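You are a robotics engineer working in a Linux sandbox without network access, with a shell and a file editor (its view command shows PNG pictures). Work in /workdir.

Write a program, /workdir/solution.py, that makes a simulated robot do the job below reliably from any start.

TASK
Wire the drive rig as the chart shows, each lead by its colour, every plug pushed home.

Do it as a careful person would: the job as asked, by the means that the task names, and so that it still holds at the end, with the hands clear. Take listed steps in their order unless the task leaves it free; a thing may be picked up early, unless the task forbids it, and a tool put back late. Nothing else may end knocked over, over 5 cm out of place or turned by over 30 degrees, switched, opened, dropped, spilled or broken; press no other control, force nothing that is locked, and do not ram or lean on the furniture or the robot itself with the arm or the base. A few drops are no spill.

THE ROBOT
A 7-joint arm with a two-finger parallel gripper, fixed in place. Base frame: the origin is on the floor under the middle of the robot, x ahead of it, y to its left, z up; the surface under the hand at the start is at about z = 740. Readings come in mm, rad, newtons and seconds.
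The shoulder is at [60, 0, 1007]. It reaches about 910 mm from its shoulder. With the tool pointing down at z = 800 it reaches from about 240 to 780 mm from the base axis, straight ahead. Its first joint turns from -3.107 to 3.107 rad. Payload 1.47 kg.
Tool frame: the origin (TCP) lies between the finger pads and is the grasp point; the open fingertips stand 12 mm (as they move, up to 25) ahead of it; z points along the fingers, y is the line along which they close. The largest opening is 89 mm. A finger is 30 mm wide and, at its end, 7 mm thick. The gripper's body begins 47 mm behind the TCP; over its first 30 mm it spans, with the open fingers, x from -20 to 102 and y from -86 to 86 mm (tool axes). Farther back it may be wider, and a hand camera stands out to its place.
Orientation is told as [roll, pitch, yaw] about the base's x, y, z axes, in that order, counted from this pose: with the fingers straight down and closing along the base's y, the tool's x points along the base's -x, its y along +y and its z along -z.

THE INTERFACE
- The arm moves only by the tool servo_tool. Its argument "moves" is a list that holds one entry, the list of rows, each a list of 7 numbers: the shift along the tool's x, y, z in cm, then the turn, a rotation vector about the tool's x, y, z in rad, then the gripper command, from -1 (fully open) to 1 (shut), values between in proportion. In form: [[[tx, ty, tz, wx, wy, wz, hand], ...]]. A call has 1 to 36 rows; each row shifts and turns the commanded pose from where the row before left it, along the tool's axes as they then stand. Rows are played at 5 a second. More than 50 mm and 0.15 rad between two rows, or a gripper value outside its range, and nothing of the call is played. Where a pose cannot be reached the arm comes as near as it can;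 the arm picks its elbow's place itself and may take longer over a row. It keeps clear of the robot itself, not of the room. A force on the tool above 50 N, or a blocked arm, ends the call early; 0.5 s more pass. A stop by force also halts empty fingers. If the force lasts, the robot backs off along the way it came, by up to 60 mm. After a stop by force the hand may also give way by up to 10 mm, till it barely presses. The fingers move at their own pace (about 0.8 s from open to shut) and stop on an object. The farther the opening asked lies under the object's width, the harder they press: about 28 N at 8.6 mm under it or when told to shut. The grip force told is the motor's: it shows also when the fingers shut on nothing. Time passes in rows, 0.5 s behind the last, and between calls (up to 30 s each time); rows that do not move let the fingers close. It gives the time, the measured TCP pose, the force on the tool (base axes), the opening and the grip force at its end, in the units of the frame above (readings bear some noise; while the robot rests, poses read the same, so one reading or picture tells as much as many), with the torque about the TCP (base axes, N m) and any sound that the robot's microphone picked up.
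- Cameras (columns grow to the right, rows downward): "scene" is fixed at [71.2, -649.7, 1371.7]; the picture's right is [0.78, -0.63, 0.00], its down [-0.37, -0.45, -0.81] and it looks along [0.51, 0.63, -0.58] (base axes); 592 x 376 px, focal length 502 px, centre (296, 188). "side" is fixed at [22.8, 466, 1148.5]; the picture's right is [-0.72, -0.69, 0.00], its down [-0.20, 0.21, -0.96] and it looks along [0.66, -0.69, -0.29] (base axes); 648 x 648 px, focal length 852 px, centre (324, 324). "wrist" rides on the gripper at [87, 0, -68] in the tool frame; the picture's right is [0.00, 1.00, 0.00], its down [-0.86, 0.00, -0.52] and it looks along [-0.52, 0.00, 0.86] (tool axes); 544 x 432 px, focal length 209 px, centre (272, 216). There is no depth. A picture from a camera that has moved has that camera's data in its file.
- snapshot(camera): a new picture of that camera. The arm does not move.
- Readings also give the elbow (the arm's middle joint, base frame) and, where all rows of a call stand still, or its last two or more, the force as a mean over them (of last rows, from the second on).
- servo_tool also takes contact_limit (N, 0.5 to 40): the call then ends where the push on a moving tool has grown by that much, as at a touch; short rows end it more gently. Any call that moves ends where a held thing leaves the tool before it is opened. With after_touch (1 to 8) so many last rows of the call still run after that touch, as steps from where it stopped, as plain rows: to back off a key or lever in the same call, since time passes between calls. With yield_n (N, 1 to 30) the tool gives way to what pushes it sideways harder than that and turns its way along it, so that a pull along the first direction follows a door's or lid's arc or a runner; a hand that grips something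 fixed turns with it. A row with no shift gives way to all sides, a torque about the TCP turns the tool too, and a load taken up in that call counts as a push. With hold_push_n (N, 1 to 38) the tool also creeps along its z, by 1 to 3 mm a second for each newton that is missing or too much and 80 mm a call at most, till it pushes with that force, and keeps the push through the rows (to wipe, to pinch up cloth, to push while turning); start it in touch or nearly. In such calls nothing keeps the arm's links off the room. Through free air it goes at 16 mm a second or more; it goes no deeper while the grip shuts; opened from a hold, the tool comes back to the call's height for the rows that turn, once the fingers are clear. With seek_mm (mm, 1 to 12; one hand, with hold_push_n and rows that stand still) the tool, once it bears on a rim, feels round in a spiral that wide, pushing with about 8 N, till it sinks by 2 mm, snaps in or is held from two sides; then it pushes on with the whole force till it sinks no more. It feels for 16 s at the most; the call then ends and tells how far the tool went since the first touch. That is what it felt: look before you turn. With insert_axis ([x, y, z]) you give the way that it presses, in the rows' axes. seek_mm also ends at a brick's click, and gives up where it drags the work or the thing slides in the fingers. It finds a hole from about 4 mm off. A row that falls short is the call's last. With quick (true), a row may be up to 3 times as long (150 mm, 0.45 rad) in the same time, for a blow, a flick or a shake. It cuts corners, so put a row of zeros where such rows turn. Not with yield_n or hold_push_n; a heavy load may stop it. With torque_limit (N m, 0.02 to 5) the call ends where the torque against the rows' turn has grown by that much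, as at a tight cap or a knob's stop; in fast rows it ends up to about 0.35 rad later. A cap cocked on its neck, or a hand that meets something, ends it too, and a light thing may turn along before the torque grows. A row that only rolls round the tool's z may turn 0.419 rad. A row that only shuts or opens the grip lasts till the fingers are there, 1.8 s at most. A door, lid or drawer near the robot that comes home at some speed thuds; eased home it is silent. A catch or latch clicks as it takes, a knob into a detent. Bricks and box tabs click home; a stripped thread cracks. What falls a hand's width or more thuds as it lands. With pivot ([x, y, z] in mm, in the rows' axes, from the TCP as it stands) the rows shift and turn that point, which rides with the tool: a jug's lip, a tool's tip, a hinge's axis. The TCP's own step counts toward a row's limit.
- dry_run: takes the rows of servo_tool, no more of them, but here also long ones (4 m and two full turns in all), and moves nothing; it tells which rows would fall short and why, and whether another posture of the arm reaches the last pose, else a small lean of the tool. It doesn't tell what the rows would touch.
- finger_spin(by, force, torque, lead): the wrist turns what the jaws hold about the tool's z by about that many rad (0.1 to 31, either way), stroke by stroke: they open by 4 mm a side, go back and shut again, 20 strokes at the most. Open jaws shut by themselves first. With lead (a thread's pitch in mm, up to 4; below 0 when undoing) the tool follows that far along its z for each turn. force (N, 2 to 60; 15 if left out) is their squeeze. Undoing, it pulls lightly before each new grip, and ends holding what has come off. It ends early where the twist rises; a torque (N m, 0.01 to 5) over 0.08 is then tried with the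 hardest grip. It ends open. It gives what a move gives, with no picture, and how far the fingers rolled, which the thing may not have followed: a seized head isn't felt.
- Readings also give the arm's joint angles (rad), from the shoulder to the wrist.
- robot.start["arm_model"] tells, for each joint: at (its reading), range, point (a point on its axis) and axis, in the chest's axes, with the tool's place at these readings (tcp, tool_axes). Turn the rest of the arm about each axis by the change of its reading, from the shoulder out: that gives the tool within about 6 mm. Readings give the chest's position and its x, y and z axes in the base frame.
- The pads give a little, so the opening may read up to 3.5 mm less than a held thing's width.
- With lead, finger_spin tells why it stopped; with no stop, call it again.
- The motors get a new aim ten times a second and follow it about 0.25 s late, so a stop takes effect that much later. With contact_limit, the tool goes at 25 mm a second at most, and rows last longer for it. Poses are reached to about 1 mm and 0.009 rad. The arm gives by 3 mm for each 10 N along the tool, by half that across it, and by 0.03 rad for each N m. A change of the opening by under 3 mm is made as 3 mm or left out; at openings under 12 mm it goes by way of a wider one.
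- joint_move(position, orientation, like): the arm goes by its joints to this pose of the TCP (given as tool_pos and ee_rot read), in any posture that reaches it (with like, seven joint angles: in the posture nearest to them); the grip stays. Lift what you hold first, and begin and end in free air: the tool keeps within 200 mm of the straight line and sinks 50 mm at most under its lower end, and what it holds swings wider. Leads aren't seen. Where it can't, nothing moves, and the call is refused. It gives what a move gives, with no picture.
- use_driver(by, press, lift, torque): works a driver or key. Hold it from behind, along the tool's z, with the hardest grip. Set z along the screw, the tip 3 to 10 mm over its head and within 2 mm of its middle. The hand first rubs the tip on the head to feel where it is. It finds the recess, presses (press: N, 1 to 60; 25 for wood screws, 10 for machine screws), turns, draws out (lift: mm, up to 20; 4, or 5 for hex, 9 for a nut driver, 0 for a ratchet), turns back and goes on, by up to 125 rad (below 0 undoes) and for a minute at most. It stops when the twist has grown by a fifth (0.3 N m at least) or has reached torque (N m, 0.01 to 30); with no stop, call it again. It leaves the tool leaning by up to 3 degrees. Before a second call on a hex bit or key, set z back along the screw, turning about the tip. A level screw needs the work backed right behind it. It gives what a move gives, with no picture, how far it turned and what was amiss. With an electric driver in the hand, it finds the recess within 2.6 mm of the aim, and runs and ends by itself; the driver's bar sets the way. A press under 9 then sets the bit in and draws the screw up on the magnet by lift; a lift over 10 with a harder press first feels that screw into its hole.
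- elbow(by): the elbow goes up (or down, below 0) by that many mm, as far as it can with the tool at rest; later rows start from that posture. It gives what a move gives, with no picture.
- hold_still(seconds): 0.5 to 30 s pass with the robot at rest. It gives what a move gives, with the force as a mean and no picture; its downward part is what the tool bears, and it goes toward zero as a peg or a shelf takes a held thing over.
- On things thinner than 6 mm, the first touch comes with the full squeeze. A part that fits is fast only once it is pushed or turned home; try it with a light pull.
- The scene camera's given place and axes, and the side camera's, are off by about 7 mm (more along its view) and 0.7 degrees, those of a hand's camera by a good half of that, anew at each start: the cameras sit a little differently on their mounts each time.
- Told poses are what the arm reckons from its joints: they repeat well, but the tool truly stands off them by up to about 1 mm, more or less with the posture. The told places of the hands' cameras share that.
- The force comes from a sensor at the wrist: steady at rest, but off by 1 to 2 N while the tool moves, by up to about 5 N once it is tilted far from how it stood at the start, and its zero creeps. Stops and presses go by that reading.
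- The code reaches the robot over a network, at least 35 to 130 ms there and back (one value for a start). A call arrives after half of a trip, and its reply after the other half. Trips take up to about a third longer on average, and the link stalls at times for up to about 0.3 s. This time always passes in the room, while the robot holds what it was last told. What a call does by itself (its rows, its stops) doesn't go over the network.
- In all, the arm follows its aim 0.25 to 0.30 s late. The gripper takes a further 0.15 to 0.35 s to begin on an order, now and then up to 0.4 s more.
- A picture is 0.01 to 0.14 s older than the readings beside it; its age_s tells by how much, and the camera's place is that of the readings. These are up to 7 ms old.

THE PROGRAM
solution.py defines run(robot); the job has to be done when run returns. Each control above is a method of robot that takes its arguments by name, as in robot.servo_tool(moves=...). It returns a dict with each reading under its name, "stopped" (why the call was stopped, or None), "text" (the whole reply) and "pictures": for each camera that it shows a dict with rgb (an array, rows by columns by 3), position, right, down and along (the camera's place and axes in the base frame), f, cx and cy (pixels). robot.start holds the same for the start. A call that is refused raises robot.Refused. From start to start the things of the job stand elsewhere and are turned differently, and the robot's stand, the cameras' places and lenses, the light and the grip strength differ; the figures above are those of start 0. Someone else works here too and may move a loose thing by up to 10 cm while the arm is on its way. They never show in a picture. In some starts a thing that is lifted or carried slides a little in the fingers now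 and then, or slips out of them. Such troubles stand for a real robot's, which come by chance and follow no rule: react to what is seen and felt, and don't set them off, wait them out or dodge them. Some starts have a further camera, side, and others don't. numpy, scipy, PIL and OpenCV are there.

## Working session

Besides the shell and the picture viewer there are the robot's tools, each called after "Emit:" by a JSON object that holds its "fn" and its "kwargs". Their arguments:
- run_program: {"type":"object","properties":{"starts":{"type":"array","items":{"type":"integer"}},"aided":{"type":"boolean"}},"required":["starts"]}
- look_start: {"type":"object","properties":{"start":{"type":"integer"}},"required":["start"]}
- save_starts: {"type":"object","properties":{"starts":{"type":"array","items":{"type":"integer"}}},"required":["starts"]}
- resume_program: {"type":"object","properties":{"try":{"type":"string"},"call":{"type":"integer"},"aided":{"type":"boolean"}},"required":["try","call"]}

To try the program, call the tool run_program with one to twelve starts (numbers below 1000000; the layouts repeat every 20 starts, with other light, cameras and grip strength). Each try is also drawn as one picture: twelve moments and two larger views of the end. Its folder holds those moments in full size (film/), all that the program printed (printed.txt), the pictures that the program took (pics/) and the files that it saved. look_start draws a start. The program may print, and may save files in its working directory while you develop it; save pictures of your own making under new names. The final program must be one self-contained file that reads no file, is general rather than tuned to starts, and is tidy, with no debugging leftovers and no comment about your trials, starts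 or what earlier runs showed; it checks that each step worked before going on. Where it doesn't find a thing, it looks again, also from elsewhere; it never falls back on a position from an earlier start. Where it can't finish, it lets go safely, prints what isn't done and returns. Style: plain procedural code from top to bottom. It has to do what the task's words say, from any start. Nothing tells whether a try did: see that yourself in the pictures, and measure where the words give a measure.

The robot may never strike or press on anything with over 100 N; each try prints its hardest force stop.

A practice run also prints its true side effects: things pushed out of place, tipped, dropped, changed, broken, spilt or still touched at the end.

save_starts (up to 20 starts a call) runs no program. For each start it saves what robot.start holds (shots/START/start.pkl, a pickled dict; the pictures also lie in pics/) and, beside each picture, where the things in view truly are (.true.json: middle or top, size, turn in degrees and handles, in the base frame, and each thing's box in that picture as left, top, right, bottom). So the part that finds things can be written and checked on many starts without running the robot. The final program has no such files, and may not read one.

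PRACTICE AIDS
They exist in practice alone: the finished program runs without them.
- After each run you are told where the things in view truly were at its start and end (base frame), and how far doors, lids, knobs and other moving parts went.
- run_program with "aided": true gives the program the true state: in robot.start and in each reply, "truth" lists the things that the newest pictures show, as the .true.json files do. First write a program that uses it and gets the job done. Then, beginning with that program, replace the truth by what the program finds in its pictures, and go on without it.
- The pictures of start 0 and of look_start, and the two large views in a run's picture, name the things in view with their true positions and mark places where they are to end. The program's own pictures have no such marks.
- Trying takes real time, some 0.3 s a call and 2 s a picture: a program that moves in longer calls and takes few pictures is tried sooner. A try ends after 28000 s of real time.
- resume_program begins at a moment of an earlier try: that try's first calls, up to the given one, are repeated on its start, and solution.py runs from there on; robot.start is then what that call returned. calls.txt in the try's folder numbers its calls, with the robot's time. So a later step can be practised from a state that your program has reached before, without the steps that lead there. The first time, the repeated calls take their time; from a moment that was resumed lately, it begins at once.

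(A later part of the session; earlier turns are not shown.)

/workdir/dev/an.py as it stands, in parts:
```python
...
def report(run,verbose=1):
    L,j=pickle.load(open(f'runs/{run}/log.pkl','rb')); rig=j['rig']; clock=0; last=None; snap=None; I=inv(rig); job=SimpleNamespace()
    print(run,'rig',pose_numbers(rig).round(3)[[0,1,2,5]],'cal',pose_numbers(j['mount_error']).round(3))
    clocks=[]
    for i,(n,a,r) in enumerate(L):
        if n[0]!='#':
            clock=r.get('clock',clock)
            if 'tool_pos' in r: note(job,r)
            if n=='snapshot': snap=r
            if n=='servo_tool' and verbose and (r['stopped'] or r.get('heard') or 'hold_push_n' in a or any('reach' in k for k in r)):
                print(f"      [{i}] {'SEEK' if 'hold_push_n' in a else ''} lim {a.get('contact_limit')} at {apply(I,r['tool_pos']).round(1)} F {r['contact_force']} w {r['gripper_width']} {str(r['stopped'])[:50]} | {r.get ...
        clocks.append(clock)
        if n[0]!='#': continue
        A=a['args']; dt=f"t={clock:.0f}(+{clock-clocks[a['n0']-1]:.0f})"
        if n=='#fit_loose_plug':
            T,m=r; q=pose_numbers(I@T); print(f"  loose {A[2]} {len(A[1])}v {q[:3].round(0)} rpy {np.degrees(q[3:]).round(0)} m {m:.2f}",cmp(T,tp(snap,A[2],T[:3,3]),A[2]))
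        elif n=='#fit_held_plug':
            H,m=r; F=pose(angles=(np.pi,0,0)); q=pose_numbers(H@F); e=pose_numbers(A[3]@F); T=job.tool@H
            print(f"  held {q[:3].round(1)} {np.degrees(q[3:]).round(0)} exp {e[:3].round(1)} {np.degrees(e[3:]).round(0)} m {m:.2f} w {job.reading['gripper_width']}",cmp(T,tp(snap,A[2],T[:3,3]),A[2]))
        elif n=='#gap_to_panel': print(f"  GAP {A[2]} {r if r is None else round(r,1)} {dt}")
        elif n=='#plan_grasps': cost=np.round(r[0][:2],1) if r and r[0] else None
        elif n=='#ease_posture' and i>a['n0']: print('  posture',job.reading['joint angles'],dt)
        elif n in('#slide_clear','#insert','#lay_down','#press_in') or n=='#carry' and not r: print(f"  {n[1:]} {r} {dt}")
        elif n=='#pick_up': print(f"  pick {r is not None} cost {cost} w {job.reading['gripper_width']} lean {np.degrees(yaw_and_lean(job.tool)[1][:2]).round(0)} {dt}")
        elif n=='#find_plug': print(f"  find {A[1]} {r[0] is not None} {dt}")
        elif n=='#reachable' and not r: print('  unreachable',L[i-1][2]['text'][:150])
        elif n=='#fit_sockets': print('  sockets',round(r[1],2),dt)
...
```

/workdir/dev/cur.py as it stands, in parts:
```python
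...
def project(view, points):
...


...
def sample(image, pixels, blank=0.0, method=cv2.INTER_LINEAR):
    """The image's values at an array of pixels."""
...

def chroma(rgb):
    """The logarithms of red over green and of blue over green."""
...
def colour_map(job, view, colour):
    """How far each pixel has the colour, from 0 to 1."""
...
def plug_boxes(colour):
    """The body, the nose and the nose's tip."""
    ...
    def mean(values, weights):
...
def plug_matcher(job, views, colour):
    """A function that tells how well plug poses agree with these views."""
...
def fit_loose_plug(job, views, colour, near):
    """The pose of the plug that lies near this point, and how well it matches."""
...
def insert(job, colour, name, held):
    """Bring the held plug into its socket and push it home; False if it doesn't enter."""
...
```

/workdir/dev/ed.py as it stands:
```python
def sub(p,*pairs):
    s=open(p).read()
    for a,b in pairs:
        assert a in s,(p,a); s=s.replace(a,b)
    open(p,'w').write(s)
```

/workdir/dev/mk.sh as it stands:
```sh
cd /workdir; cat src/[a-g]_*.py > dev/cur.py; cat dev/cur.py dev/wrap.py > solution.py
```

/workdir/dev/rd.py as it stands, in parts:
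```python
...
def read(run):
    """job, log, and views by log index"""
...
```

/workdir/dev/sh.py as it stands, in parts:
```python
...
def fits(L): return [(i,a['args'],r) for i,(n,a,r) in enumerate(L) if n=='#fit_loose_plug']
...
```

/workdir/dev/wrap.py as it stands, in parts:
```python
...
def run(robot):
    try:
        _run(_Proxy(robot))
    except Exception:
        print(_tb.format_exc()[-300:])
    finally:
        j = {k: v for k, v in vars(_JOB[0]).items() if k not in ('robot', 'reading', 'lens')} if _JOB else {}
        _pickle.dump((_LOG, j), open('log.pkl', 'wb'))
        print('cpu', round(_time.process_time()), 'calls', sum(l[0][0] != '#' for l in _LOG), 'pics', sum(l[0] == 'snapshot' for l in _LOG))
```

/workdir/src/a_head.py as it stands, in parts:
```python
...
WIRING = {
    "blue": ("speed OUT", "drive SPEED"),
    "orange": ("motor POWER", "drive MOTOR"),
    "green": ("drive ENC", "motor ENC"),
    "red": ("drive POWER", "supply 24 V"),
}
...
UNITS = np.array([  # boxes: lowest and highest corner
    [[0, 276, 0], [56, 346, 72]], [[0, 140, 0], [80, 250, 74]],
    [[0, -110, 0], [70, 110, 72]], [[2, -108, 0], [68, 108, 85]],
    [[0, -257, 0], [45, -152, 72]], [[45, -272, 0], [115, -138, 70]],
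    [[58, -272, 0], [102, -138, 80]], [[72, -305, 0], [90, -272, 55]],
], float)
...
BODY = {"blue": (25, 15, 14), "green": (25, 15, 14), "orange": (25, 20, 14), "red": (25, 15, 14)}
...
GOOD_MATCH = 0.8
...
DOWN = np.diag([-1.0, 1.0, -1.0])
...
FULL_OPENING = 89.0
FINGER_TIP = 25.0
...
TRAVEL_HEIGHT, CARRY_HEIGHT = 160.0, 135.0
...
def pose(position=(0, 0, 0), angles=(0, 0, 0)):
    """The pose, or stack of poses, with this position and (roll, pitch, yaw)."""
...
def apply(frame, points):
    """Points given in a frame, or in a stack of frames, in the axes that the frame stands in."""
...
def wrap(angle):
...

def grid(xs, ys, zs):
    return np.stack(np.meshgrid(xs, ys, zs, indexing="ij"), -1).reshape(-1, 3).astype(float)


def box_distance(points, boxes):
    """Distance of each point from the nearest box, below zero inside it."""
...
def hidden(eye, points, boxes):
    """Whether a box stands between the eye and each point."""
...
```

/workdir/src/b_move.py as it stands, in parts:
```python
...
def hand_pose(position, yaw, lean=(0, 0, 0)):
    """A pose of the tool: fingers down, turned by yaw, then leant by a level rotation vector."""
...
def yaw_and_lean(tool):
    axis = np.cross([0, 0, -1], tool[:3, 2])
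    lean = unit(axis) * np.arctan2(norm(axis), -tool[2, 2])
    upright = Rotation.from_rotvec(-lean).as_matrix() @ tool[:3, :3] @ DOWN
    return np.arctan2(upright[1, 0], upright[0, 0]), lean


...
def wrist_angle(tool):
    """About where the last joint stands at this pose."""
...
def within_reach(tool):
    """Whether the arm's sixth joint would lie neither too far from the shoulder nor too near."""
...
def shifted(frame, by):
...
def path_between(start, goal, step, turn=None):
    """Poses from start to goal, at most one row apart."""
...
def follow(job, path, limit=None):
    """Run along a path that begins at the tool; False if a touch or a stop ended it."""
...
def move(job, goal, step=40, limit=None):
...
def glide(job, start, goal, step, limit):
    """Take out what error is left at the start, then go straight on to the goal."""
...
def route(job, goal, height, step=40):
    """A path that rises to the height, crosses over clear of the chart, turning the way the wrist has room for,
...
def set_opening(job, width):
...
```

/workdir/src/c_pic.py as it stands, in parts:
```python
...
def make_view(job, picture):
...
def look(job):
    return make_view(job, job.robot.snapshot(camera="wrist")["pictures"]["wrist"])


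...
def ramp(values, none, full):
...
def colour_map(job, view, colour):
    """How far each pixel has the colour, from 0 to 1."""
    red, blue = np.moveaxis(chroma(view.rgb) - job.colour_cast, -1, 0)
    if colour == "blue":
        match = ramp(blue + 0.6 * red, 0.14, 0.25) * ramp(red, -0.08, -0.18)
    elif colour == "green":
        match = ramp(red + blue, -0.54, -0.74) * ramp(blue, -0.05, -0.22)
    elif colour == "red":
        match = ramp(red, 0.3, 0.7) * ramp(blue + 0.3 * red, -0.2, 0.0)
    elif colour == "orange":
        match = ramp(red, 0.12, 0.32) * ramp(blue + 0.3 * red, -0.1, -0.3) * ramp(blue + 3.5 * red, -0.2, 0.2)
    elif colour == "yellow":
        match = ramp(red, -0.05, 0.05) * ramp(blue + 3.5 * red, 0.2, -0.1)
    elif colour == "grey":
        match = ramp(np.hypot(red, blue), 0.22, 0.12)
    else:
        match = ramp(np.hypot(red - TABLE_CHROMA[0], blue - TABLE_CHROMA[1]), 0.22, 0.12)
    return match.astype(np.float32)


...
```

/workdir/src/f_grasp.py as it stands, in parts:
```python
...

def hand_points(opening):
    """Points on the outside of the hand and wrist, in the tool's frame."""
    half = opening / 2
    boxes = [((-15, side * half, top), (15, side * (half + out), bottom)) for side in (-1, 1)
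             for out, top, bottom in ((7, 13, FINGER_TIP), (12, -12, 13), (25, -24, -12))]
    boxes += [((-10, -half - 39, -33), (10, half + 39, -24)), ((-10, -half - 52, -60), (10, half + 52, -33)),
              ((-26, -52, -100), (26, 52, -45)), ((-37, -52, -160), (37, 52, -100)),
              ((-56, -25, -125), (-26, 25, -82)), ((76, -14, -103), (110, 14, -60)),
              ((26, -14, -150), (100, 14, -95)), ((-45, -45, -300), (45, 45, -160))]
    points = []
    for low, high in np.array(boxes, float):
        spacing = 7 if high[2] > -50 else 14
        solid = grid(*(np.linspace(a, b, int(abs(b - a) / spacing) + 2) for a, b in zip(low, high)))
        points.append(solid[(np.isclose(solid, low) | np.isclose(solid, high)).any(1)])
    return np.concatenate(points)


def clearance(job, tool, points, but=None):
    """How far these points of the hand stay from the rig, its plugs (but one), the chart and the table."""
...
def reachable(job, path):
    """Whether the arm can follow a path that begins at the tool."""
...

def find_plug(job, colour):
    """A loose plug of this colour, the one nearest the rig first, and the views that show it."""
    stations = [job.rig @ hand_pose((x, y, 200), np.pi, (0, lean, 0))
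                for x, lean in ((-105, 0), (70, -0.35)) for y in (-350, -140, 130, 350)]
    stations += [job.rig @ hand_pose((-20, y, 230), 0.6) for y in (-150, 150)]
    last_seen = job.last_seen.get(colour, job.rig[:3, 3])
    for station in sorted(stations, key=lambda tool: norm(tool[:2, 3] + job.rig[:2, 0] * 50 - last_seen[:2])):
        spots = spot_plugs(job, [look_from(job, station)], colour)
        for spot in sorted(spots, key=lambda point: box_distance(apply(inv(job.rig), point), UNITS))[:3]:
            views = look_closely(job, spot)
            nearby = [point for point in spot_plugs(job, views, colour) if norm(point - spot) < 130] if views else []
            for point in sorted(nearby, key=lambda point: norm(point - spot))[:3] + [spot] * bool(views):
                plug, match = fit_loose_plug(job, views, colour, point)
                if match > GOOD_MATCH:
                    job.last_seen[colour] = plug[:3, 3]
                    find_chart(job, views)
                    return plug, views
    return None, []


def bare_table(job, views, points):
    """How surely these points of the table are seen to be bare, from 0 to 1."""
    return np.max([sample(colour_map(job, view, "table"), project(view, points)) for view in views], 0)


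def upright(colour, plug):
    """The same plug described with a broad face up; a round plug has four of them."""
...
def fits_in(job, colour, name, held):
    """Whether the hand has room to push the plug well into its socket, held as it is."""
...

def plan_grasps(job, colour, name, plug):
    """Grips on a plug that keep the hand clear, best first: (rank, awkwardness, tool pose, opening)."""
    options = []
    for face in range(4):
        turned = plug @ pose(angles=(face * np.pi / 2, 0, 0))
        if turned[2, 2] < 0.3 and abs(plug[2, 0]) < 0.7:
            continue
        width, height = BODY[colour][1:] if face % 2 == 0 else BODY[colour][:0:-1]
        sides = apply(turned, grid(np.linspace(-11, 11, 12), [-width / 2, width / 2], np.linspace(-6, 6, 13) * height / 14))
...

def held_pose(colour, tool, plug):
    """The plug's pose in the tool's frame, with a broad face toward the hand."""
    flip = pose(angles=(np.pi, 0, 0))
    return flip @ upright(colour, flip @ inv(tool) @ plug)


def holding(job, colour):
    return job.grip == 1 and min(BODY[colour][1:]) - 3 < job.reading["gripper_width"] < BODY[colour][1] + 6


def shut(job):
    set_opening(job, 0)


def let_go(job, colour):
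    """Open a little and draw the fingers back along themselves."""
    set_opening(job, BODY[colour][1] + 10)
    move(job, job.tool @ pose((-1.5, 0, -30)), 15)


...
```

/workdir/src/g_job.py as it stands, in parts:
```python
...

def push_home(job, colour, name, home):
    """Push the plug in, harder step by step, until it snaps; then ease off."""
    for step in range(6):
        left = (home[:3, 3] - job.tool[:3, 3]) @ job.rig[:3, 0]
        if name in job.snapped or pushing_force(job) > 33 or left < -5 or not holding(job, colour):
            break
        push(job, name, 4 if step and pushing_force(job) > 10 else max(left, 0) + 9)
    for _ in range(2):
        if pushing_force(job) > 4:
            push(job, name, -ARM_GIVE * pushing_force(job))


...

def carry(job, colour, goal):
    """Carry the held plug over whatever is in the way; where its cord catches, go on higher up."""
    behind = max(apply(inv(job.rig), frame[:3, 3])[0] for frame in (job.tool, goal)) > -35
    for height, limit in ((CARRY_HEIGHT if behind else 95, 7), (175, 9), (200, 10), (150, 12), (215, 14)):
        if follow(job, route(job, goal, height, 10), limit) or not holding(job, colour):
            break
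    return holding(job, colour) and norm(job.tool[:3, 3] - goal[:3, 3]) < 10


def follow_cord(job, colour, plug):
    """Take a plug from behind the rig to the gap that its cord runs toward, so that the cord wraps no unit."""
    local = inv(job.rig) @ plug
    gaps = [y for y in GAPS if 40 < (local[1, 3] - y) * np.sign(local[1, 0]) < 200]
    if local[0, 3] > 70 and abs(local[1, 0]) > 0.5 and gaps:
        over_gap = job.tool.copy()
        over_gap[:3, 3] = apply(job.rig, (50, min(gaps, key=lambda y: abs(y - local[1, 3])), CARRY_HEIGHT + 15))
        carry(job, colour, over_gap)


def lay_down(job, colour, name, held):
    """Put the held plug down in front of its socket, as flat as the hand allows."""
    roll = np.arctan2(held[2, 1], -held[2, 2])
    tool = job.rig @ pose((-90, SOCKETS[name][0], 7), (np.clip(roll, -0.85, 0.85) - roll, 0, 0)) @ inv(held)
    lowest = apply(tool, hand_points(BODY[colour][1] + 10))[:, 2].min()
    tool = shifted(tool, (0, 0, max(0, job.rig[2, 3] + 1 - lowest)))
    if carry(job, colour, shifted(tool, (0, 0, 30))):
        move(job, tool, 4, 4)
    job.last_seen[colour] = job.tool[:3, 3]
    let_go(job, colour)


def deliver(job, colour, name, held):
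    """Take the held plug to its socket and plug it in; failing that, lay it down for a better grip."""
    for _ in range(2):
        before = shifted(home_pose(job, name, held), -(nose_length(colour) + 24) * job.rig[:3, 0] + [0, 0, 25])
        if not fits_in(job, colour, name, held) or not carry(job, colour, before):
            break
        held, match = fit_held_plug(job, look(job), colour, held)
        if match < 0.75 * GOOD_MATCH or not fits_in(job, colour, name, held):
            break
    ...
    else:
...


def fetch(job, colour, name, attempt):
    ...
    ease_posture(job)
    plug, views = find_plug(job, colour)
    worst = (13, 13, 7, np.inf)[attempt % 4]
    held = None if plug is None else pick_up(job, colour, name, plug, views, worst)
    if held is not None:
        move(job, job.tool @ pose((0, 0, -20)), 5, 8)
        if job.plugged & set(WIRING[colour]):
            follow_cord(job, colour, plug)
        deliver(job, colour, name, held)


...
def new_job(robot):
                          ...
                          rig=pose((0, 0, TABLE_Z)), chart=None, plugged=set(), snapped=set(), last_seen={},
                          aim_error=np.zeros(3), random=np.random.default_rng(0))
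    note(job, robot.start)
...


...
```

```bash
cd /workdir && python3 dev/an.py 011_start13 | cut -c1-190 | sed -n '28,75p'
```

```text
  pick False cost None w 0.0 lean [ 0. -0.] t=162(+30)
  loose blue 2v [-32. 105.   9.] rpy [  -1.    2. -122.] m 1.69 err [-1.   0.5  1.9] T(yaw 238 tilt 90 z [740.0, 754.0])
  find blue True t=168(+6)
      [125]  lim 3 at [-32.6 103.9  37.9] F [0.8, 0.2, 1.4] w 0.0 stopped in row 10: the force on the tool changed b |   
      [126] SEEK lim None at [-67.1  44.8  25.1] F [0.7, 0.7, 0.6] w 0.0 None |   
  slide_clear True t=184(+16)
  pick False cost None w 0.0 lean [-0.  0.] t=184(+16)
  loose blue 2v [-32. 103.   8.] rpy [  -1.    2. -121.] m 1.68 err [-1.   0.7  1.7] T(yaw 239 tilt 90 z [740.0, 754.0])
  find blue True t=190(+6)
      [144]  lim 3 at [-32.  103.2  38. ] F [0.5, 0.5, 1.0] w 0.0 stopped in row 10: the force on the tool changed b |   
      [145] SEEK lim None at [-67.2  43.3  26.2] F [0.4, 0.7, 0.4] w 0.0 None |   
  slide_clear True t=205(+15)
  pick False cost [30. 15.] w 0.0 lean [ 0. -0.] t=205(+15)
  loose blue 2v [-33. 102.   8.] rpy [  -0.    1. -121.] m 1.69 err [-0.4  0.9  1.5] T(yaw 239 tilt 90 z [740.0, 754.0])
  find blue True t=212(+6)
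      [163]  lim 3 at [-32.2 103.   37.9] F [0.4, 0.7, 1.0] w 0.0 stopped in row 10: the force on the tool changed b |   
      [164] SEEK lim None at [-67.9  41.9  26.6] F [-0.1, 0.4, 0.2] w 0.0 None |   
  slide_clear True t=229(+17)
  pick False cost None w 0.0 lean [ 0. -0.] t=229(+17)
  loose blue 2v [-32. 101.   8.] rpy [  -0.    1. -121.] m 1.69 err [-0.2  0.5  1.5] T(yaw 239 tilt 90 z [740.0, 754.0])
  find blue True t=236(+6)
      [182]  lim 3 at [-31.8 101.5  38.1] F [0.8, 0.2, 0.6] w 0.0 stopped in row 10: the force on the tool changed b |   
      [183] SEEK lim None at [-67.2  41.3  25.5] F [0.1, 0.5, 1.0] w 0.0 None |   
  slide_clear True t=251(+16)
  pick False cost None w 0.0 lean [ 0. -0.] t=251(+16)
  loose blue 2v [-32. 100.   8.] rpy [  -0.    1. -122.] m 1.69 err [-0.9  1.   1.7] T(yaw 239 tilt 90 z [740.0, 754.0])
  find blue True t=257(+6)
      [202]  lim 3 at [-32.3 100.1  38. ] F [0.5, 0.3, 0.6] w 0.0 stopped in row 10: the force on the tool changed b |   
      [203] SEEK lim None at [-67.6  40.   25.9] F [0.3, 0.0, 0.5] w 0.0 None |   
  slide_clear True t=274(+16)
  pick False cost None w 0.0 lean [-0. -0.] t=274(+16)
  loose blue 2v [-32.  98.   7.] rpy [  -0.   -1. -120.] m 1.62 err [-1.  -0.5  0.8] T(yaw 239 tilt 90 z [740.0, 754.0])
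  find blue True t=284(+10)
      [221]  lim 3 at [-32.4  97.9  38. ] F [0.2, 0.3, 0.3] w 0.0 stopped in row 9: the force on the tool changed by |   
      [222] SEEK lim None at [-66.6  37.8  24.4] F [0.2, 0.5, 0.0] w 0.0 None |   
  slide_clear True t=298(+14)
  pick False cost None w 0.0 lean [-0. -0.] t=298(+14)
  loose blue 2v [-32.  98.   8.] rpy [  -1.    1. -120.] m 1.67 err [-0.2  1.   1.8] T(yaw 241 tilt 90 z [740.0, 754.0])
  find blue True t=305(+6)
      [240]  lim 3 at [-32.3  99.   37.8] F [0.4, 0.4, 0.4] w 0.0 stopped in row 10: the force on the tool changed b |   
      [241] SEEK lim None at [-68.2  39.3  26.2] F [0.3, 0.6, 0.3] w 0.0 None |   
  slide_clear True t=321(+16)
  pick False cost [31.2 16.2] w 0.0 lean [0. 0.] t=321(+16)
  loose blue 2v [-32.  98.   8.] rpy [  -1.    1. -120.] m 1.69 err [-0.9  1.3  1. ] T(yaw 240 tilt 90 z [740.0, 754.0])
  find blue True t=327(+6)
      [259]  lim 3 at [-32.3  98.1  38.2] F [0.4, 0.1, 0.4] w 0.0 stopped in row 9: the force on the tool changed by |   
      [260] SEEK lim None at [-67.2  37.   24.4] F [0.3, 0.3, 0.1] w 0.0 None |   
  slide_clear True t=343(+15)
```

```bash
cd /workdir && python3 dev/an.py 011_start13 | cut -c1-170 | grep -n "green" | head -30; python3 dev/an.py 011_start13 | cut -c1-170 | tail -28
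```

```text
122:  loose green 2v [128. -98.   8.] rpy [-1.  2. 85.] m 1.52 err [-0.3 -0.1  1.5] T(yaw 85 tilt 90 z [740.0, 754.0])
123:  find green True t=572(+10)
124:  loose green 3v [128. -98.   7.] rpy [-0.  1. 86.] m 1.42 err [-0.3  0.6  0. ] T(yaw 85 tilt 90 z [740.0, 754.0])
130:  loose green 2v [-40. -87.   8.] rpy [-2.  2. 21.] m 1.47 err [-0.1  0.2 -0. ] T(yaw 20 tilt 90 z [740.0, 755.0])
131:  find green True t=625(+7)
132:  loose green 3v [-40. -87.   8.] rpy [-2.  2. 21.] m 1.10 err [-0.2  0.2 -0.1] T(yaw 20 tilt 90 z [740.0, 755.0])
134:  loose green 2v [-40. -87.   9.] rpy [-6.  4. 19.] m 0.79 err [-0.4  0.1  0.7] T(yaw 20 tilt 90 z [740.0, 755.0])
135:  loose green 2v [-40. -86.   7.] rpy [-2.  2. 21.] m 1.46 err [ 0.3  0.5 -0.7] T(yaw 20 tilt 90 z [740.0, 755.0])
136:  find green True t=656(+26)
137:  loose green 3v [-40. -87.   7.] rpy [-2.  1. 20.] m 1.07 err [ 0.1  0.4 -0.5] T(yaw 20 tilt 90 z [740.0, 755.0])
139:  loose green 2v [-40. -87.   7.] rpy [-2.  2. 21.] m 1.51 err [-0.5  0.2 -0.4] T(yaw 20 tilt 90 z [740.0, 755.0])
140:  find green True t=673(+12)
141:  loose green 3v [-41. -87.   7.] rpy [-2.  2. 21.] m 1.12 err [-0.5  0.2 -0.4] T(yaw 20 tilt 90 z [740.0, 755.0])
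143:  loose green 2v [-40. -87.   7.] rpy [-1.  0. 21.] m 1.14 err [ 0.2 -0.1 -0.9] T(yaw 20 tilt 90 z [740.0, 755.0])
144:  find green True t=689(+10)
145:  loose green 3v [-40. -87.   8.] rpy [-5.  2. 21.] m 0.88 err [-0.3  0.   0.1] T(yaw 20 tilt 90 z [740.0, 755.0])
147:  loose green 2v [-40. -87.   7.] rpy [ 1.  0. 22.] m 0.70 err [-0.2  0.1 -0.7] T(yaw 20 tilt 90 z [740.0, 755.0])
148:  loose green 2v [-40. -87.   7.] rpy [-2.  1. 21.] m 1.50 err [ 0.3  0.3 -0.6] T(yaw 20 tilt 90 z [740.0, 755.0])
149:  find green True t=719(+25)
150:  loose green 3v [-40. -87.   7.] rpy [-2.  1. 21.] m 1.11 err [ 0.3  0.3 -0.5] T(yaw 20 tilt 90 z [740.0, 755.0])
152:  loose green 2v [-40. -86.   8.] rpy [-6.  2. 21.] m 0.75 err [-0.3  0.5  0.1] T(yaw 20 tilt 90 z [740.0, 755.0])
153:  loose green 2v [ 13. 281.  62.] rpy [ 76.  -2. 172.] m 0.74 err [ 49.2 367.1  54.3] T(yaw 20 tilt 90 z [740.0, 755.0])
154:  loose green 2v [-40. -86.   7.] rpy [-2. -1. 20.] m 1.52 err [ 0.3  0.4 -0.5] T(yaw 20 tilt 90 z [740.0, 755.0])
155:  find green True t=756(+32)
156:  loose green 3v [-40. -86.   7.] rpy [-2. -0. 20.] m 1.12 err [ 0.2  0.4 -0.4] T(yaw 20 tilt 90 z [740.0, 755.0])
158:  loose green 2v [-40. -87.   7.] rpy [-2.  1. 21.] m 1.50 err [ 0.3  0.4 -0.5] T(yaw 20 tilt 90 z [740.0, 755.0])
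159:  find green True t=771(+10)
160:  loose green 3v [-40. -87.   7.] rpy [-2.  1. 21.] m 1.11 err [ 0.3  0.3 -0.4] T(yaw 20 tilt 90 z [740.0, 755.0])
162:  loose green 2v [-40. -86.   8.] rpy [-3.  2. 21.] m 1.50 err [0.2 0.5 0.1] T(yaw 20 tilt 90 z [740.0, 755.0])
163:  find green True t=786(+9)
  find green True t=801(+10)
  loose green 3v [-40. -87.   8.] rpy [-7.  1. 19.] m 0.90 err [-0.1  0.2  0.1] T(yaw 20 tilt 90 z [740.0, 755.0])
  pick False cost [3. 3.] w 25.2 lean [-1. -6.] t=806(+5)
  loose green 2v [-40. -87.   7.] rpy [-6.  1. 19.] m 1.20 err [ 0.1  0.3 -0.5] T(yaw 20 tilt 90 z [740.0, 755.0])
  find green True t=816(+10)
  loose green 3v [-40. -86.   7.] rpy [-6.  0. 19.] m 0.95 err [-0.2  0.5 -0.3] T(yaw 20 tilt 90 z [740.0, 755.0])
  pick False cost [2.8 2.8] w 25.2 lean [-4. -6.] t=821(+5)
  loose green 2v [-40. -87.   7.] rpy [ 0.  1. 20.] m 0.73 err [-0.1 -0.1 -0.8] T(yaw 20 tilt 90 z [740.0, 755.0])
  loose green 2v [ 13. 279.  61.] rpy [-69.  -0. 179.] m 0.89 err [ 48.9 365.6  53.2] T(yaw 20 tilt 90 z [740.0, 755.0])
  find green True t=845(+24)
  slide_clear False t=845(+0)
  slide_clear False t=845(+0)
  pick False cost None w 25.2 lean [-0.  0.] t=845(+0)
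  loose green 2v [ 49. 340.  59.] rpy [-28. -12. -10.] m 0.45 err [ 89.6 425.6  51.9] T(yaw 20 tilt 90 z [740.0, 755.0])
  loose green 2v [  8. 345.  61.] rpy [ 5. 17. 79.] m 0.52 err [ 47.2 433.3  52.5] T(yaw 20 tilt 90 z [740.0, 755.0])
  loose green 2v [ 54. 286.  45.] rpy [ -0.  -1. -10.] m 0.33 err [ 94.8 371.5  37.4] T(yaw 20 tilt 90 z [740.0, 755.0])
  loose green 2v [ 57. 338.  46.] rpy [91. -7. -7.] m 0.77 err [ 97.3 423.7  38.7] T(yaw 20 tilt 90 z [740.0, 755.0])
  loose green 2v [ -2. 306.  13.] rpy [ 64. -21. 102.] m 0.34 err [ 35.9 393.9   5.8] T(yaw 20 tilt 90 z [740.0, 755.0])
  loose green 2v [ 13. 275.  55.] rpy [ 90.  -0. 179.] m 0.72 err [ 49.  361.4  47.7] T(yaw 20 tilt 90 z [740.0, 755.0])
  loose green 2v [-40. -87.   8.] rpy [-6.  1. 22.] m 1.24 err [-0.2  0.1  0.2] T(yaw 20 tilt 90 z [740.0, 755.0])
  find green True t=907(+63)
  loose green 3v [-40. -87.   8.] rpy [-6.  1. 21.] m 1.01 err [-0.3  0.1  0.2] T(yaw 20 tilt 90 z [740.0, 755.0])
  pick False cost [2.9 2.9] w 25.2 lean [ -3. -10.] t=912(+5)
  loose green 2v [-39. -86.   8.] rpy [-2.  2. 21.] m 1.51 err [ 0.6  0.5 -0.2] T(yaw 20 tilt 90 z [740.0, 755.0])
  find green True t=922(+9)
  loose green 3v [-40. -87.   8.] rpy [-2.  2. 21.] m 1.12 err [-0.3  0.2 -0. ] T(yaw 20 tilt 90 z [740.0, 755.0])
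  pick False cost [2.7 2.7] w 25.2 lean [ 1. -9.] t=927(+5)
  loose green 2v [-40. -87.   8.] rpy [-6.  1. 20.] m 0.74 err [-0.1  0.4  0.2] T(yaw 20 tilt 90 z [740.0, 755.0])
```

```bash
cd /workdir && cat > dev/t12.py <<'E'
import sys; sys.path.insert(0,'dev')
from rd import *; from sh import fits
import matplotlib
E
cat > dev/t12.py <<'E'
import sys; sys.path.insert(0,'dev')
from rd import *; from sh import fits
for run in ['010_start1','010_start3','010_start11','011_start4','011_start5','011_start6','011_start7','011_start8','011_start9','011_start13']:
    job,L,V=read(run); good=[];bad=[]
    for i,A,(T,m) in fits(L):
        if A[2]!='green': continue
        loc=apply(inv(job.rig),T[:3,3])
        for n in A[1][:2]:
            v=V[n]; c=chroma(v.rgb)-job.colour_cast
            P=project(v,apply(T,grid([-8,-4,0,4,8],[-3,0,3],[-3,0,4]))); s=sample(c,P)
            if m>1.2 and loc[2]<20: good.append(s)
            elif loc[1]>250 and loc[2]>30: bad.append(s[sample(colour_map(job,v,'green'),P)>.5])
    f=lambda g: np.percentile(np.concatenate(g),[3,50,97],axis=0).T.round(2).tolist() if g and len(np.concatenate(g)) else None
    print(run,'good',f(good),'bad',f(bad))
E
python3 dev/t12.py
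```

```text
010_start1 good [[-0.72, -0.65, -0.47], [-0.5, -0.45, -0.35]] bad None
010_start3 good [[-0.85, -0.66, -0.52], [-0.53, -0.48, -0.4]] bad None
010_start11 good [[-0.9, -0.61, -0.51], [-0.55, -0.45, -0.39]] bad None
011_start4 good [[-0.74, -0.62, -0.38], [-0.53, -0.47, -0.32]] bad [[0.19, 0.22, 0.24], [-1.38, -1.15, -0.87]]
011_start5 good [[-0.61, -0.54, -0.5], [-0.44, -0.41, -0.38]] bad [[0.19, 0.2, 0.24], [-1.33, -1.0, -0.88]]
011_start6 good [[-0.93, -0.76, -0.54], [-0.58, -0.51, -0.4]] bad [[0.19, 0.21, 0.24], [-1.3, -1.07, -0.88]]
011_start7 good [[-0.81, -0.7, -0.58], [-0.53, -0.48, -0.42]] bad [[0.18, 0.2, 0.24], [-1.47, -1.04, -0.84]]
011_start8 good [[-0.69, -0.61, -0.42], [-0.5, -0.45, -0.33]] bad [[0.17, 0.21, 0.24], [-1.39, -1.09, -0.87]]
011_start9 good [[-0.89, -0.65, -0.47], [-0.57, -0.48, -0.37]] bad [[0.17, 0.21, 0.25], [-1.46, -1.06, -0.89]]
011_start13 good [[-0.75, -0.61, 0.29], [-0.71, -0.47, -0.39]] bad [[0.19, 0.21, 0.24], [-1.4, -1.03, -0.87]]
```

```bash
cd /workdir && for r in 010_start1 010_start3 010_start11 011_start2 011_start4 011_start5 011_start6 011_start7 011_start8 011_start9 011_start13; do python3 dev/an.py $r | grep -A8 -E "pick True cost \[ ?([4-9]|[1-9][0-9])\." | grep -E "pick True|held|insert|lay_down" | cut -c1-150 | sed "s/^/${r#*_start} /"; done | head -60
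```

```text
4   pick True cost [12. 12.] w 15.6 lean [-14.  -8.] t=65(+20)
4   held [ 8.   0.1 26.7] [ -9. -15.   1.] exp [ 8.1  0.  25.3] [-10. -15.   0.] m 1.08 w 15.6 err [0.7 0.7 0.5] T(yaw -2 tilt 92 z [797.0, 813.0])
4   insert True t=99(+23)
4   pick True cost [16.4 16.4] w 16.5 lean [ 5. 20.] t=666(+20)
4   held [ 3.8 -1.5 27.6] [16.  2.  1.] exp [ 4.7  0.  27.3] [20.  5. -0.] m 1.33 w 16.5 err [-0.9  0.2 -0.5] T(yaw -1 tilt 91 z [799.0, 815.0])
4   insert True t=712(+30)
4   pick True cost [0.8 0.8] w 15.3 lean [3. 1.] t=739(+16)
5   pick True cost [9.7 9.7] w 15.5 lean [ -9. -15.] t=69(+19)
5   held [ 7.7  0.  27.4] [ -6. -27.   1.] exp [ 8.5  0.  27.2] [-15. -20.  -0.] m 1.19 w 15.5 err [-1.7  1.   1.4] T(yaw -2 tilt 95 z [795.0, 815.0])
5   insert True t=96(+17)
6   pick True cost [11.4 11.4] w 16.3 lean [  9. -22.] t=82(+23)
6   held [10.1  0.4 26.5] [-7. 16. -1.] exp [ 9.3  0.  24.9] [-15.  15.   0.] m 1.09 w 16.0 err [-0.4  0.5 -0. ] T(yaw 1 tilt 93 z [798.0, 815.0])
6   insert True t=112(+17)
6   pick True cost [5.8 5.8] w 20.4 lean [-1. -5.] t=215(+19)
6   held [ 8.7 -0.3 22.4] [ 7. -1.  1.] exp [ 9.2  0.  21.3] [5. 0. 0.] m 1.50 w 20.4 err [-0.7  0.1 -1.6] T(yaw 0 tilt 92 z [799.0, 815.0])
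6   insert True t=250(+27)
6   pick True cost [11.9 11.9] w 15.6 lean [-9. 28.] t=637(+20)
6   held [ 5.8 -0.5 26.7] [ 9.  1. -1.] exp [ 4.8  0.  26.3] [20. -0.  0.] m 1.27 w 15.6 err [ 1.8 -0.3  0.1] T(yaw 180 tilt 90 z [798.0, 814.0])
6   insert True t=670(+14)
7   pick True cost [15.8  0.8] w 14.0 lean [1. 0.] t=131(+22)
7   lay_down None t=146(+13)
7   pick True cost [0.8 0.8] w 15.2 lean [1. 1.] t=170(+17)
7   held [ 4.5  0.  18.4] [1. 0. 1.] exp [ 4.7  0.  19.3] [-0. -0.  0.] m 1.37 w 15.2 err [ 0.6 -0.3  1.1] T(yaw 0 tilt 91 z [799.0, 814.0])
8   pick True cost [4.3 4.3] w 16.0 lean [-3. 11.] t=656(+17)
8   held [ 3.7  0.6 23.8] [-9.  7. -0.] exp [ 4.3  0.  24. ] [-10.   5.  -0.] m 1.31 w 16.0 err [-0.4 -0.5  0.4] T(yaw 0 tilt 92 z [799.0, 815.0])
8   insert True t=684(+12)
8   pick True cost [4.5 4.5] w 16.0 lean [ 1. 11.] t=797(+14)
8   held [ 4.8 -0.4 23.8] [ 6.  2. -1.] exp [ 5.1  0.  22.8] [10.  5. -0.] m 1.46 w 16.0 err [-0.8 -0.   0.4] T(yaw -1 tilt 89 z [799.0, 814.0])
8   insert True t=829(+15)
9   pick True cost [6. 6.] w 21.2 lean [  3. -12.] t=213(+18)
9   held [ 8.2 -1.2 26.4] [  9. -12.  -1.] exp [ 8.5  0.  26.3] [ 10. -10.  -0.] m 1.60 w 20.8 err [ 0.2 -0.  -1. ] T(yaw 2 tilt 92 z [799.0, 815.0])
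9   insert True t=243(+17)
9   pick True cost [16.2  1.2] w 14.0 lean [7. 9.] t=544(+22)
9   lay_down None t=572(+15)
9   pick True cost [0.6 0.6] w 15.2 lean [ 0. -1.] t=593(+14)
9   held [ 6.  -0.4 19.8] [-1. -5. -0.] exp [ 5.   0.  19.1] [ 1. -5. -0.] m 1.35 w 15.2 err [ 1.2  0.  -0.7] T(yaw 0 tilt 93 z [799.0, 816.0])
13   pick True cost [6.6 6.6] w 15.6 lean [-10.  10.] t=593(+21)
13   held [ 2.7  0.1 26.7] [-7.  9. -1.] exp [ 5.3  0.  25. ] [-10.  10.   0.] m 1.26 w 15.6 err [-2.   0.9 -1.3] T(yaw 1 tilt 91 z [800.0, 816.0])
13   lay_down None t=618(+10)
```

```bash
cd /workdir && cat > /tmp/e1.py <<'E'
import sys,re; sys.path.insert(0,'dev')
from ed import sub
sub('src/c_pic.py',
('''match = ramp(red + blue, -0.54, -0.74) * ramp(blue, -0.05, -0.22)''','''match = ramp(red + blue, -0.54, -0.74) * ramp(blue, -0.05, -0.22) * ramp(red, 0.05, -0.15)'''),
('''    return make_view(job, job.robot.snapshot(camera="wrist")["pictures"]["wrist"])
''','''    view = make_view(job, job.robot.snapshot(camera="wrist")["pictures"]["wrist"])
    job.recent_views = job.recent_views[-4:] + [view]
    return view
'''))
s=open('src/f_grasp.py').read()
a=s.index('def plan_grasps'); b=s.index('def held_pose')
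s=s[:a]+'''def above_table(job, tool, opening):
    """The pose drawn back along the fingers as far as keeps their tips off the table."""
    tips = apply(tool, grid([-15, 15], [-opening / 2 - 7, opening / 2 + 7], [tip_depth(opening - 10)]))
    return tool @ pose((0, 0, max(0, job.rig[2, 3] + 1 - tips[:, 2].min()) / tool[2, 2]))


def side_grips(job, colour, plug):
    """Grips across a plug's body: (awkwardness, tool pose, opening, whether a broad face is toward the hand)."""
    for face in range(4):
        turned = plug @ pose(angles=(face * np.pi / 2, 0, 0))
        if turned[2, 2] < 0.3 and abs(plug[2, 0]) < 0.7:
            continue
        width, height = BODY[colour][1:] if face % 2 == 0 else BODY[colour][:0:-1]
        sides = apply(turned, grid(np.linspace(-11, 11, 12), [-width / 2, width / 2], np.linspace(-6, 6, 13) * height / 14))
        for roll, pitch, back in product(np.arange(-6, 7) * 0.087, np.arange(-8, 9) * 0.087, (5, 9)):
            opening = width + 10 + 8 * abs(roll)
            tool = turned @ pose((-back, 0, 0), (np.pi + roll, 0, 0)) @ pose(angles=(0, pitch, 0)) @ pose((0, 0, -18))
            lean = np.arccos(-tool[2, 2])
            if lean < 0.8:
                tool = above_table(job, tool, opening)
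                local = apply(inv(tool), sides)
                cover = ((abs(local[:, 0]) < 15) & (local[:, 2] < FINGER_TIP)).mean()
                if cover > 0.25:
                    cost = (roll / 0.12) ** 2 + (pitch / 0.35) ** 2 + lean ** 2 + 5 * (1 - cover)
                    yield cost, tool, opening, face % 2 == 0 or colour == "red"


def end_grips(job, colour, plug):
    """Grips on the nose and on a rear corner beside the cord. They fit in next to a unit, but only serve to move a plug."""
    corners = apply(plug, np.concatenate([grid(*box.T) for box in plug_boxes(colour)]))
    level = pose(plug[:3, 3], (0, 0, heading(plug)))
    for side, slant, lean, flip in product((-1, 1), (0.14, 0.23, 0.32, 0.45, 0.6), (0, 0.1, 0.2), (-1, 1)):
        corner = level @ pose((-12.5, 4.2 * side, 0), (0, 0, -side * slant))
        along = apply(inv(corner), corners)[:, 0]
        tool = corner @ pose(((along.min() + along.max()) / 2, 0, 0), (-side * lean, 0, 0))
        tool = tool @ hand_pose((0, 15 * side, 16), flip * np.pi / 2)
        cost = ((slant - 0.32) / 0.15) ** 2 + (lean / 0.1) ** 2 + (flip != -side) + 30 * abs(plug[2, 0])
        yield cost, above_table(job, tool, np.ptp(along) + 12), np.ptp(along) + 12, False


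def plan_grasps(job, colour, name, plug, patience):
    """Grips on a plug that keep the hand clear, best first: (rank, tool pose, opening).
    Those that can't plug it in rank behind others that are more awkward by no more than the patience."""
    options = list(side_grips(job, colour, plug))
    options += [(cost + 2, *rest) for cost, *rest in end_grips(job, colour, plug)]
    grasps = []
    for cost, tool, opening, right_way in sorted(options, key=lambda option: option[0] + patience * (not option[3])):
        if len(grasps) >= 6 and cost + patience * (not right_way) > grasps[5][0]:
            break
        above = tool @ pose((0, 0, -20))
        stops, hand = (tool, above, shifted(above, (0, 0, 45))), hand_points(opening)
        room = min(clearance(job, stop, hand) for stop in stops) if all(map(within_reach, stops)) else 0
        if room > 1.5:
            usable = right_way and fits_in(job, colour, name, held_pose(colour, tool, plug))
            grasps.append((cost + (max(0, 8 - room) / 2.5) ** 2 + patience * (not usable), tool, opening))
            grasps.sort(key=lambda grasp: grasp[0])
    return grasps[:6]


'''+s[b:]
a=s.index('def holding')
s=s[:a]+'''def holding(job):
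    return job.grip == 1 and job.reading["gripper_width"] > 11


def let_go(job):
    """Open a little and draw the fingers back along themselves."""
    set_opening(job, max(job.reading["gripper_width"], 15) + 10)
    move(job, job.tool @ pose((-1.5, 0, -30)), 15)


def pick_up(job, colour, name, plug, views, patience):
    """Grip the plug after a last look at it; return its pose in the tool's frame, or None."""
    for last_look in (True, False):
        for _, tool, opening in plan_grasps(job, colour, name, plug, patience):
            above = tool @ pose((0, 0, -20))
            lookout = shifted(above, (0, 0, 25))
            near = norm(inv(job.tool) @ lookout - np.eye(4), axis=0) < [0.7, 0.7, 0.7, 30]
            approach = path_between(job.tool, lookout, 10) if near.all() else route(job, lookout, TRAVEL_HEIGHT, 30)
            if reachable(job, approach + [above, tool]):
                break
        else:
            return None
        job.grip = 1 - 2 * opening / FULL_OPENING
        if not follow(job, approach):
            return None
        if last_look and in_sight(job, view := look(job), plug):
            plug, _ = fit_loose_plug(job, views + [view], colour, plug[:3, 3])
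            if plug_matcher(job, [view], colour)(plug[None])[0] < 0.6 * GOOD_MATCH:
                return None
    if not move(job, above, 10, 6):
        return None
    glide(job, above, tool, 4, 5)
    if norm(job.tool[:3, 3] - tool[:3, 3]) > 7:
        return None
    set_opening(job, 0)
    if not holding(job) or job.reading["gripper_width"] > opening - 3:
        let_go(job)
        return None
    held = held_pose(colour, job.tool, plug)
    if abs(held[1, 0]) < 0.5:  # gripped across
        slack = BODY[colour][1] - job.reading["gripper_width"]
        if abs(slack) < 0.4 if abs(held[1, 2]) > 0.7 else slack > 0.5:  # on its other two faces
            held = held_pose(colour, job.tool, plug @ pose(angles=(np.pi / 2, 0, 0)))
        held[1, 3] = 0
    return held
'''
open('src/f_grasp.py','w').write(s)
sub('src/f_grasp.py',
('''def hand_points(opening):''','''def tip_depth(opening):
    """How far the fingertips stand ahead of the tool's origin."""
    return FINGER_TIP - 13 * (opening / FULL_OPENING) ** 2.4


def hand_points(opening):'''),
('((7, 13, FINGER_TIP),','((7, 13, tip_depth(opening)),'),
('''def find_plug(job, colour):
    """A loose plug of this colour, the one nearest the rig first, and the views that show it."""
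''','''def in_sight(job, view, plug):
    """Whether no unit stands between the camera and a plug."""
    local = apply(inv(job.rig), np.r_[[view.camera[:3, 3]], apply(plug, grid([-12, 12], [-6, 6], [0]))])
    return not hidden(local[0], local[1:], UNITS).any()


def find_plug(job, colour, order=1):
    """A loose plug of this colour and the views that show it. Of two, it is the one nearer the rig,
    since moving the other would drag it against a unit; with order -1, the farther."""
    def rank(point):
        local = apply(inv(job.rig), point)
        return order * box_distance(local, UNITS) + 3 * max(0, local[2] - 20)

'''),
('''        for spot in sorted(spots, key=lambda point: box_distance(apply(inv(job.rig), point), UNITS))[:3]:
''','''        for spot in sorted(spots, key=rank)[:3]:
'''),
('''if norm(point - spot) < 130] if views else []
            for point in sorted(nearby, key=lambda point: norm(point - spot))[:3] + [spot] * bool(views):
                plug, match = fit_loose_plug(job, views, colour, point)
                if match > GOOD_MATCH:
''','''if norm(point - spot) < 100] if views else []
            for point in sorted(nearby, key=rank)[:3] + [spot] * bool(views):
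                plug, match = fit_loose_plug(job, views, colour, point)
                if match > GOOD_MATCH and box_distance(apply(inv(job.rig), plug[:3, 3]), UNITS) > 2:
'''),
('''def bare_table(job, views, points):
    """How surely these points of the table are seen to be bare, from 0 to 1."""
    return np.max([sample(colour_map(job, view, "table"), project(view, points)) for view in views], 0)
''','''def bare_table(job, points):
    """How surely these points of the table were lately seen to be bare, from 0 to 1."""
    return np.max([sample(colour_map(job, view, "table"), project(view, points)) for view in job.recent_views], 0)
'''))
sub('src/a_head.py',('''def grid(xs''','''def heading(frame):
    return np.arctan2(frame[..., 1, 0], frame[..., 0, 0])


def grid(xs'''))
sub('src/b_move.py',('''    upright = Rotation.from_rotvec(-lean).as_matrix() @ tool[:3, :3] @ DOWN
    return np.arctan2(upright[1, 0], upright[0, 0]), lean''','''    return heading(Rotation.from_rotvec(-lean).as_matrix() @ tool[:3, :3] @ DOWN), lean'''))
s=open('src/g_job.py').read()
s=s.replace('holding(job, colour)','holding(job)').replace('let_go(job, colour)','let_go(job)').replace('shut(job)','set_opening(job, 0)')
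s=s.replace('push_home(job, colour, name','push_home(job, name').replace('carry(job, colour, ','carry(job, ').replace('follow_cord(job, colour, ','follow_cord(job, ')
a=s.index('def lay_down'); b=s.index('def deliver')
s=s[:a]+'''def resting_places(job, plug):
    """Poses on the table near a plug that is held up, best first: bare, and where its cord would trail behind it."""
    here = inv(job.rig) @ plug
    shifts = grid(range(-165, 166, 15), range(-165, 166, 15), [0])
    spots = here[:3, 3] * [1, 1, 0] + shifts
    trail = shifts + 80 * here[:3, 0]
    swings = np.array([0, -0.5, 0.5, -1, 1])[:, None]
    yaws = np.arctan2(trail[:, 1], trail[:, 0]) + swings
    places = job.rig @ pose(spots, yaws.reshape(-1, 1) * [0, 0, 1]) if False else None
    places = job.rig @ pose(np.tile(spots, (len(swings), 1)), yaws.reshape(-1, 1) * [0, 0, 1])
    bare = bare_table(job, apply(places, grid(range(-32, 29, 4), range(-24, 25, 4), [0]))).mean(1)
    costs = (0.012 * norm(shifts, axis=1) - 0.004 * shifts @ here[:3, 0] + 0.6 * swings ** 2
             + 0.2 * wrap(yaws - heading(here)) ** 2 + 0.1 * np.maximum(0, -150 - spots[:, 0]))
    costs = np.where(box_distance(spots, UNITS) > 60, costs, np.inf).ravel() + 10 * (1 - bare)
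    return places[np.argsort(costs)[:np.isfinite(costs).sum()]] @ pose((0, 0, 7))


def lay_down(job, colour, held):
    """Put the held plug down where it is easy to grip, as flat as the hand allows."""
    look(job)
    hand, empty_hand = hand_points(job.reading["gripper_width"] + 10), hand_points(30)
    roll = np.arctan2(held[2, 1], -held[2, 2])
    left = 0 if colour == "red" else np.clip(roll, -0.85, 0.85) - roll
    for place, flip in product(resting_places(job, job.tool @ held), (0, 1)[:1 + (abs(left) > 0.3)]):
        tool = place @ pose(angles=(np.pi - left if flip else left, 0, 0)) @ inv(held)
        lowest = apply(tool, hand)[:, 2].min()
        tool = shifted(tool, (0, 0, max(0, job.rig[2, 3] + 2 + 8 * abs(left) - lowest)))
        next_grip = place @ hand_pose((-5, 0, 19), np.pi)
        if (within_reach(tool) and within_reach(next_grip) and abs(wrist_angle(tool) - wrist_angle(job.tool)) < 2
                and min(clearance(job, tool, hand), clearance(job, next_grip, empty_hand)) > 8):
            if carry(job, shifted(tool, (0, 0, 25)), 55):
                move(job, tool, 4, 4)
            break
    job.last_seen[colour] = job.tool[:3, 3]
    let_go(job)


'''.replace('''    places = job.rig @ pose(spots, yaws.reshape(-1, 1) * [0, 0, 1]) if False else None
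''','')+s[b:]
open('src/g_job.py','w').write(s)
sub('src/g_job.py',
('lay_down(job, colour, name, held)','lay_down(job, colour, held)'),
('''def carry(job, goal):''','''def carry(job, goal, low=95):'''),
('''    behind = max(apply(inv(job.rig), frame[:3, 3])[0] for frame in (job.tool, goal)) > -35
    for height, limit in ((CARRY_HEIGHT if behind else 95, 7), (175, 9), (200, 10), (150, 12), (215, 14)):
''','''    hand = np.r_[hand_points(job.reading["gripper_width"]), grid([-25, 30], [0], [30])]
    room = [clearance(job, stop, hand) for stop in route(job, goal, low, 20)]
    clear = min(room) > min(room[0], room[-1], 25) - 2
    for height, limit in ((low if clear else CARRY_HEIGHT, 7), (175, 9), (200, 10), (150, 12), (215, 14)):
'''),
('''    plug, views = find_plug(job, colour)
    worst = (13, 13, 7, np.inf)[attempt % 4]
    held = None if plug is None else pick_up(job, colour, name, plug, views, worst)
''','''    plug, views = find_plug(job, colour, -1 if attempt % 4 == 3 else 1)
    patience = (7, 12, -5, 20)[attempt % 4]
    held = None if plug is None else pick_up(job, colour, name, plug, views, patience)
'''),
('''        if job.plugged & set(WIRING[colour]):
''','''        if job.plugged & set(WIRING[colour]) and fits_in(job, colour, name, held):
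'''),
('aim_error=np.zeros(3),','recent_views=[], aim_error=np.zeros(3),'))
sub('dev/wrap.py',("if k not in ('robot', 'reading', 'lens')","if k not in ('robot', 'reading', 'lens', 'recent_views')"))
sub('dev/an.py',("cost=np.round(r[0][:2],1) if r and r[0] else None","cost=(round(r[0][0],1),round(r[0][-1])) if r and r[0] else None"))
E
python3 /tmp/e1.py && sh dev/mk.sh && python3 -c "import sys; print(sys.version)" && grep -n "patience\|attempt" src/g_job.py
```

```text
3.13.15 (main, Aug  5 2026, 12:25:43) [GCC 15.3.0]
143:def fetch(job, colour, name, attempt):
146:    plug, views = find_plug(job, colour, -1 if attempt % 4 == 3 else 1)
147:    patience = (7, 12, -5, 20)[attempt % 4]
148:    held = None if plug is None else pick_up(job, colour, name, plug, views, patience)
174:    for attempt in range(8):
177:            return attempt == 0
181:            fetch(job, colour, name, attempt)
```

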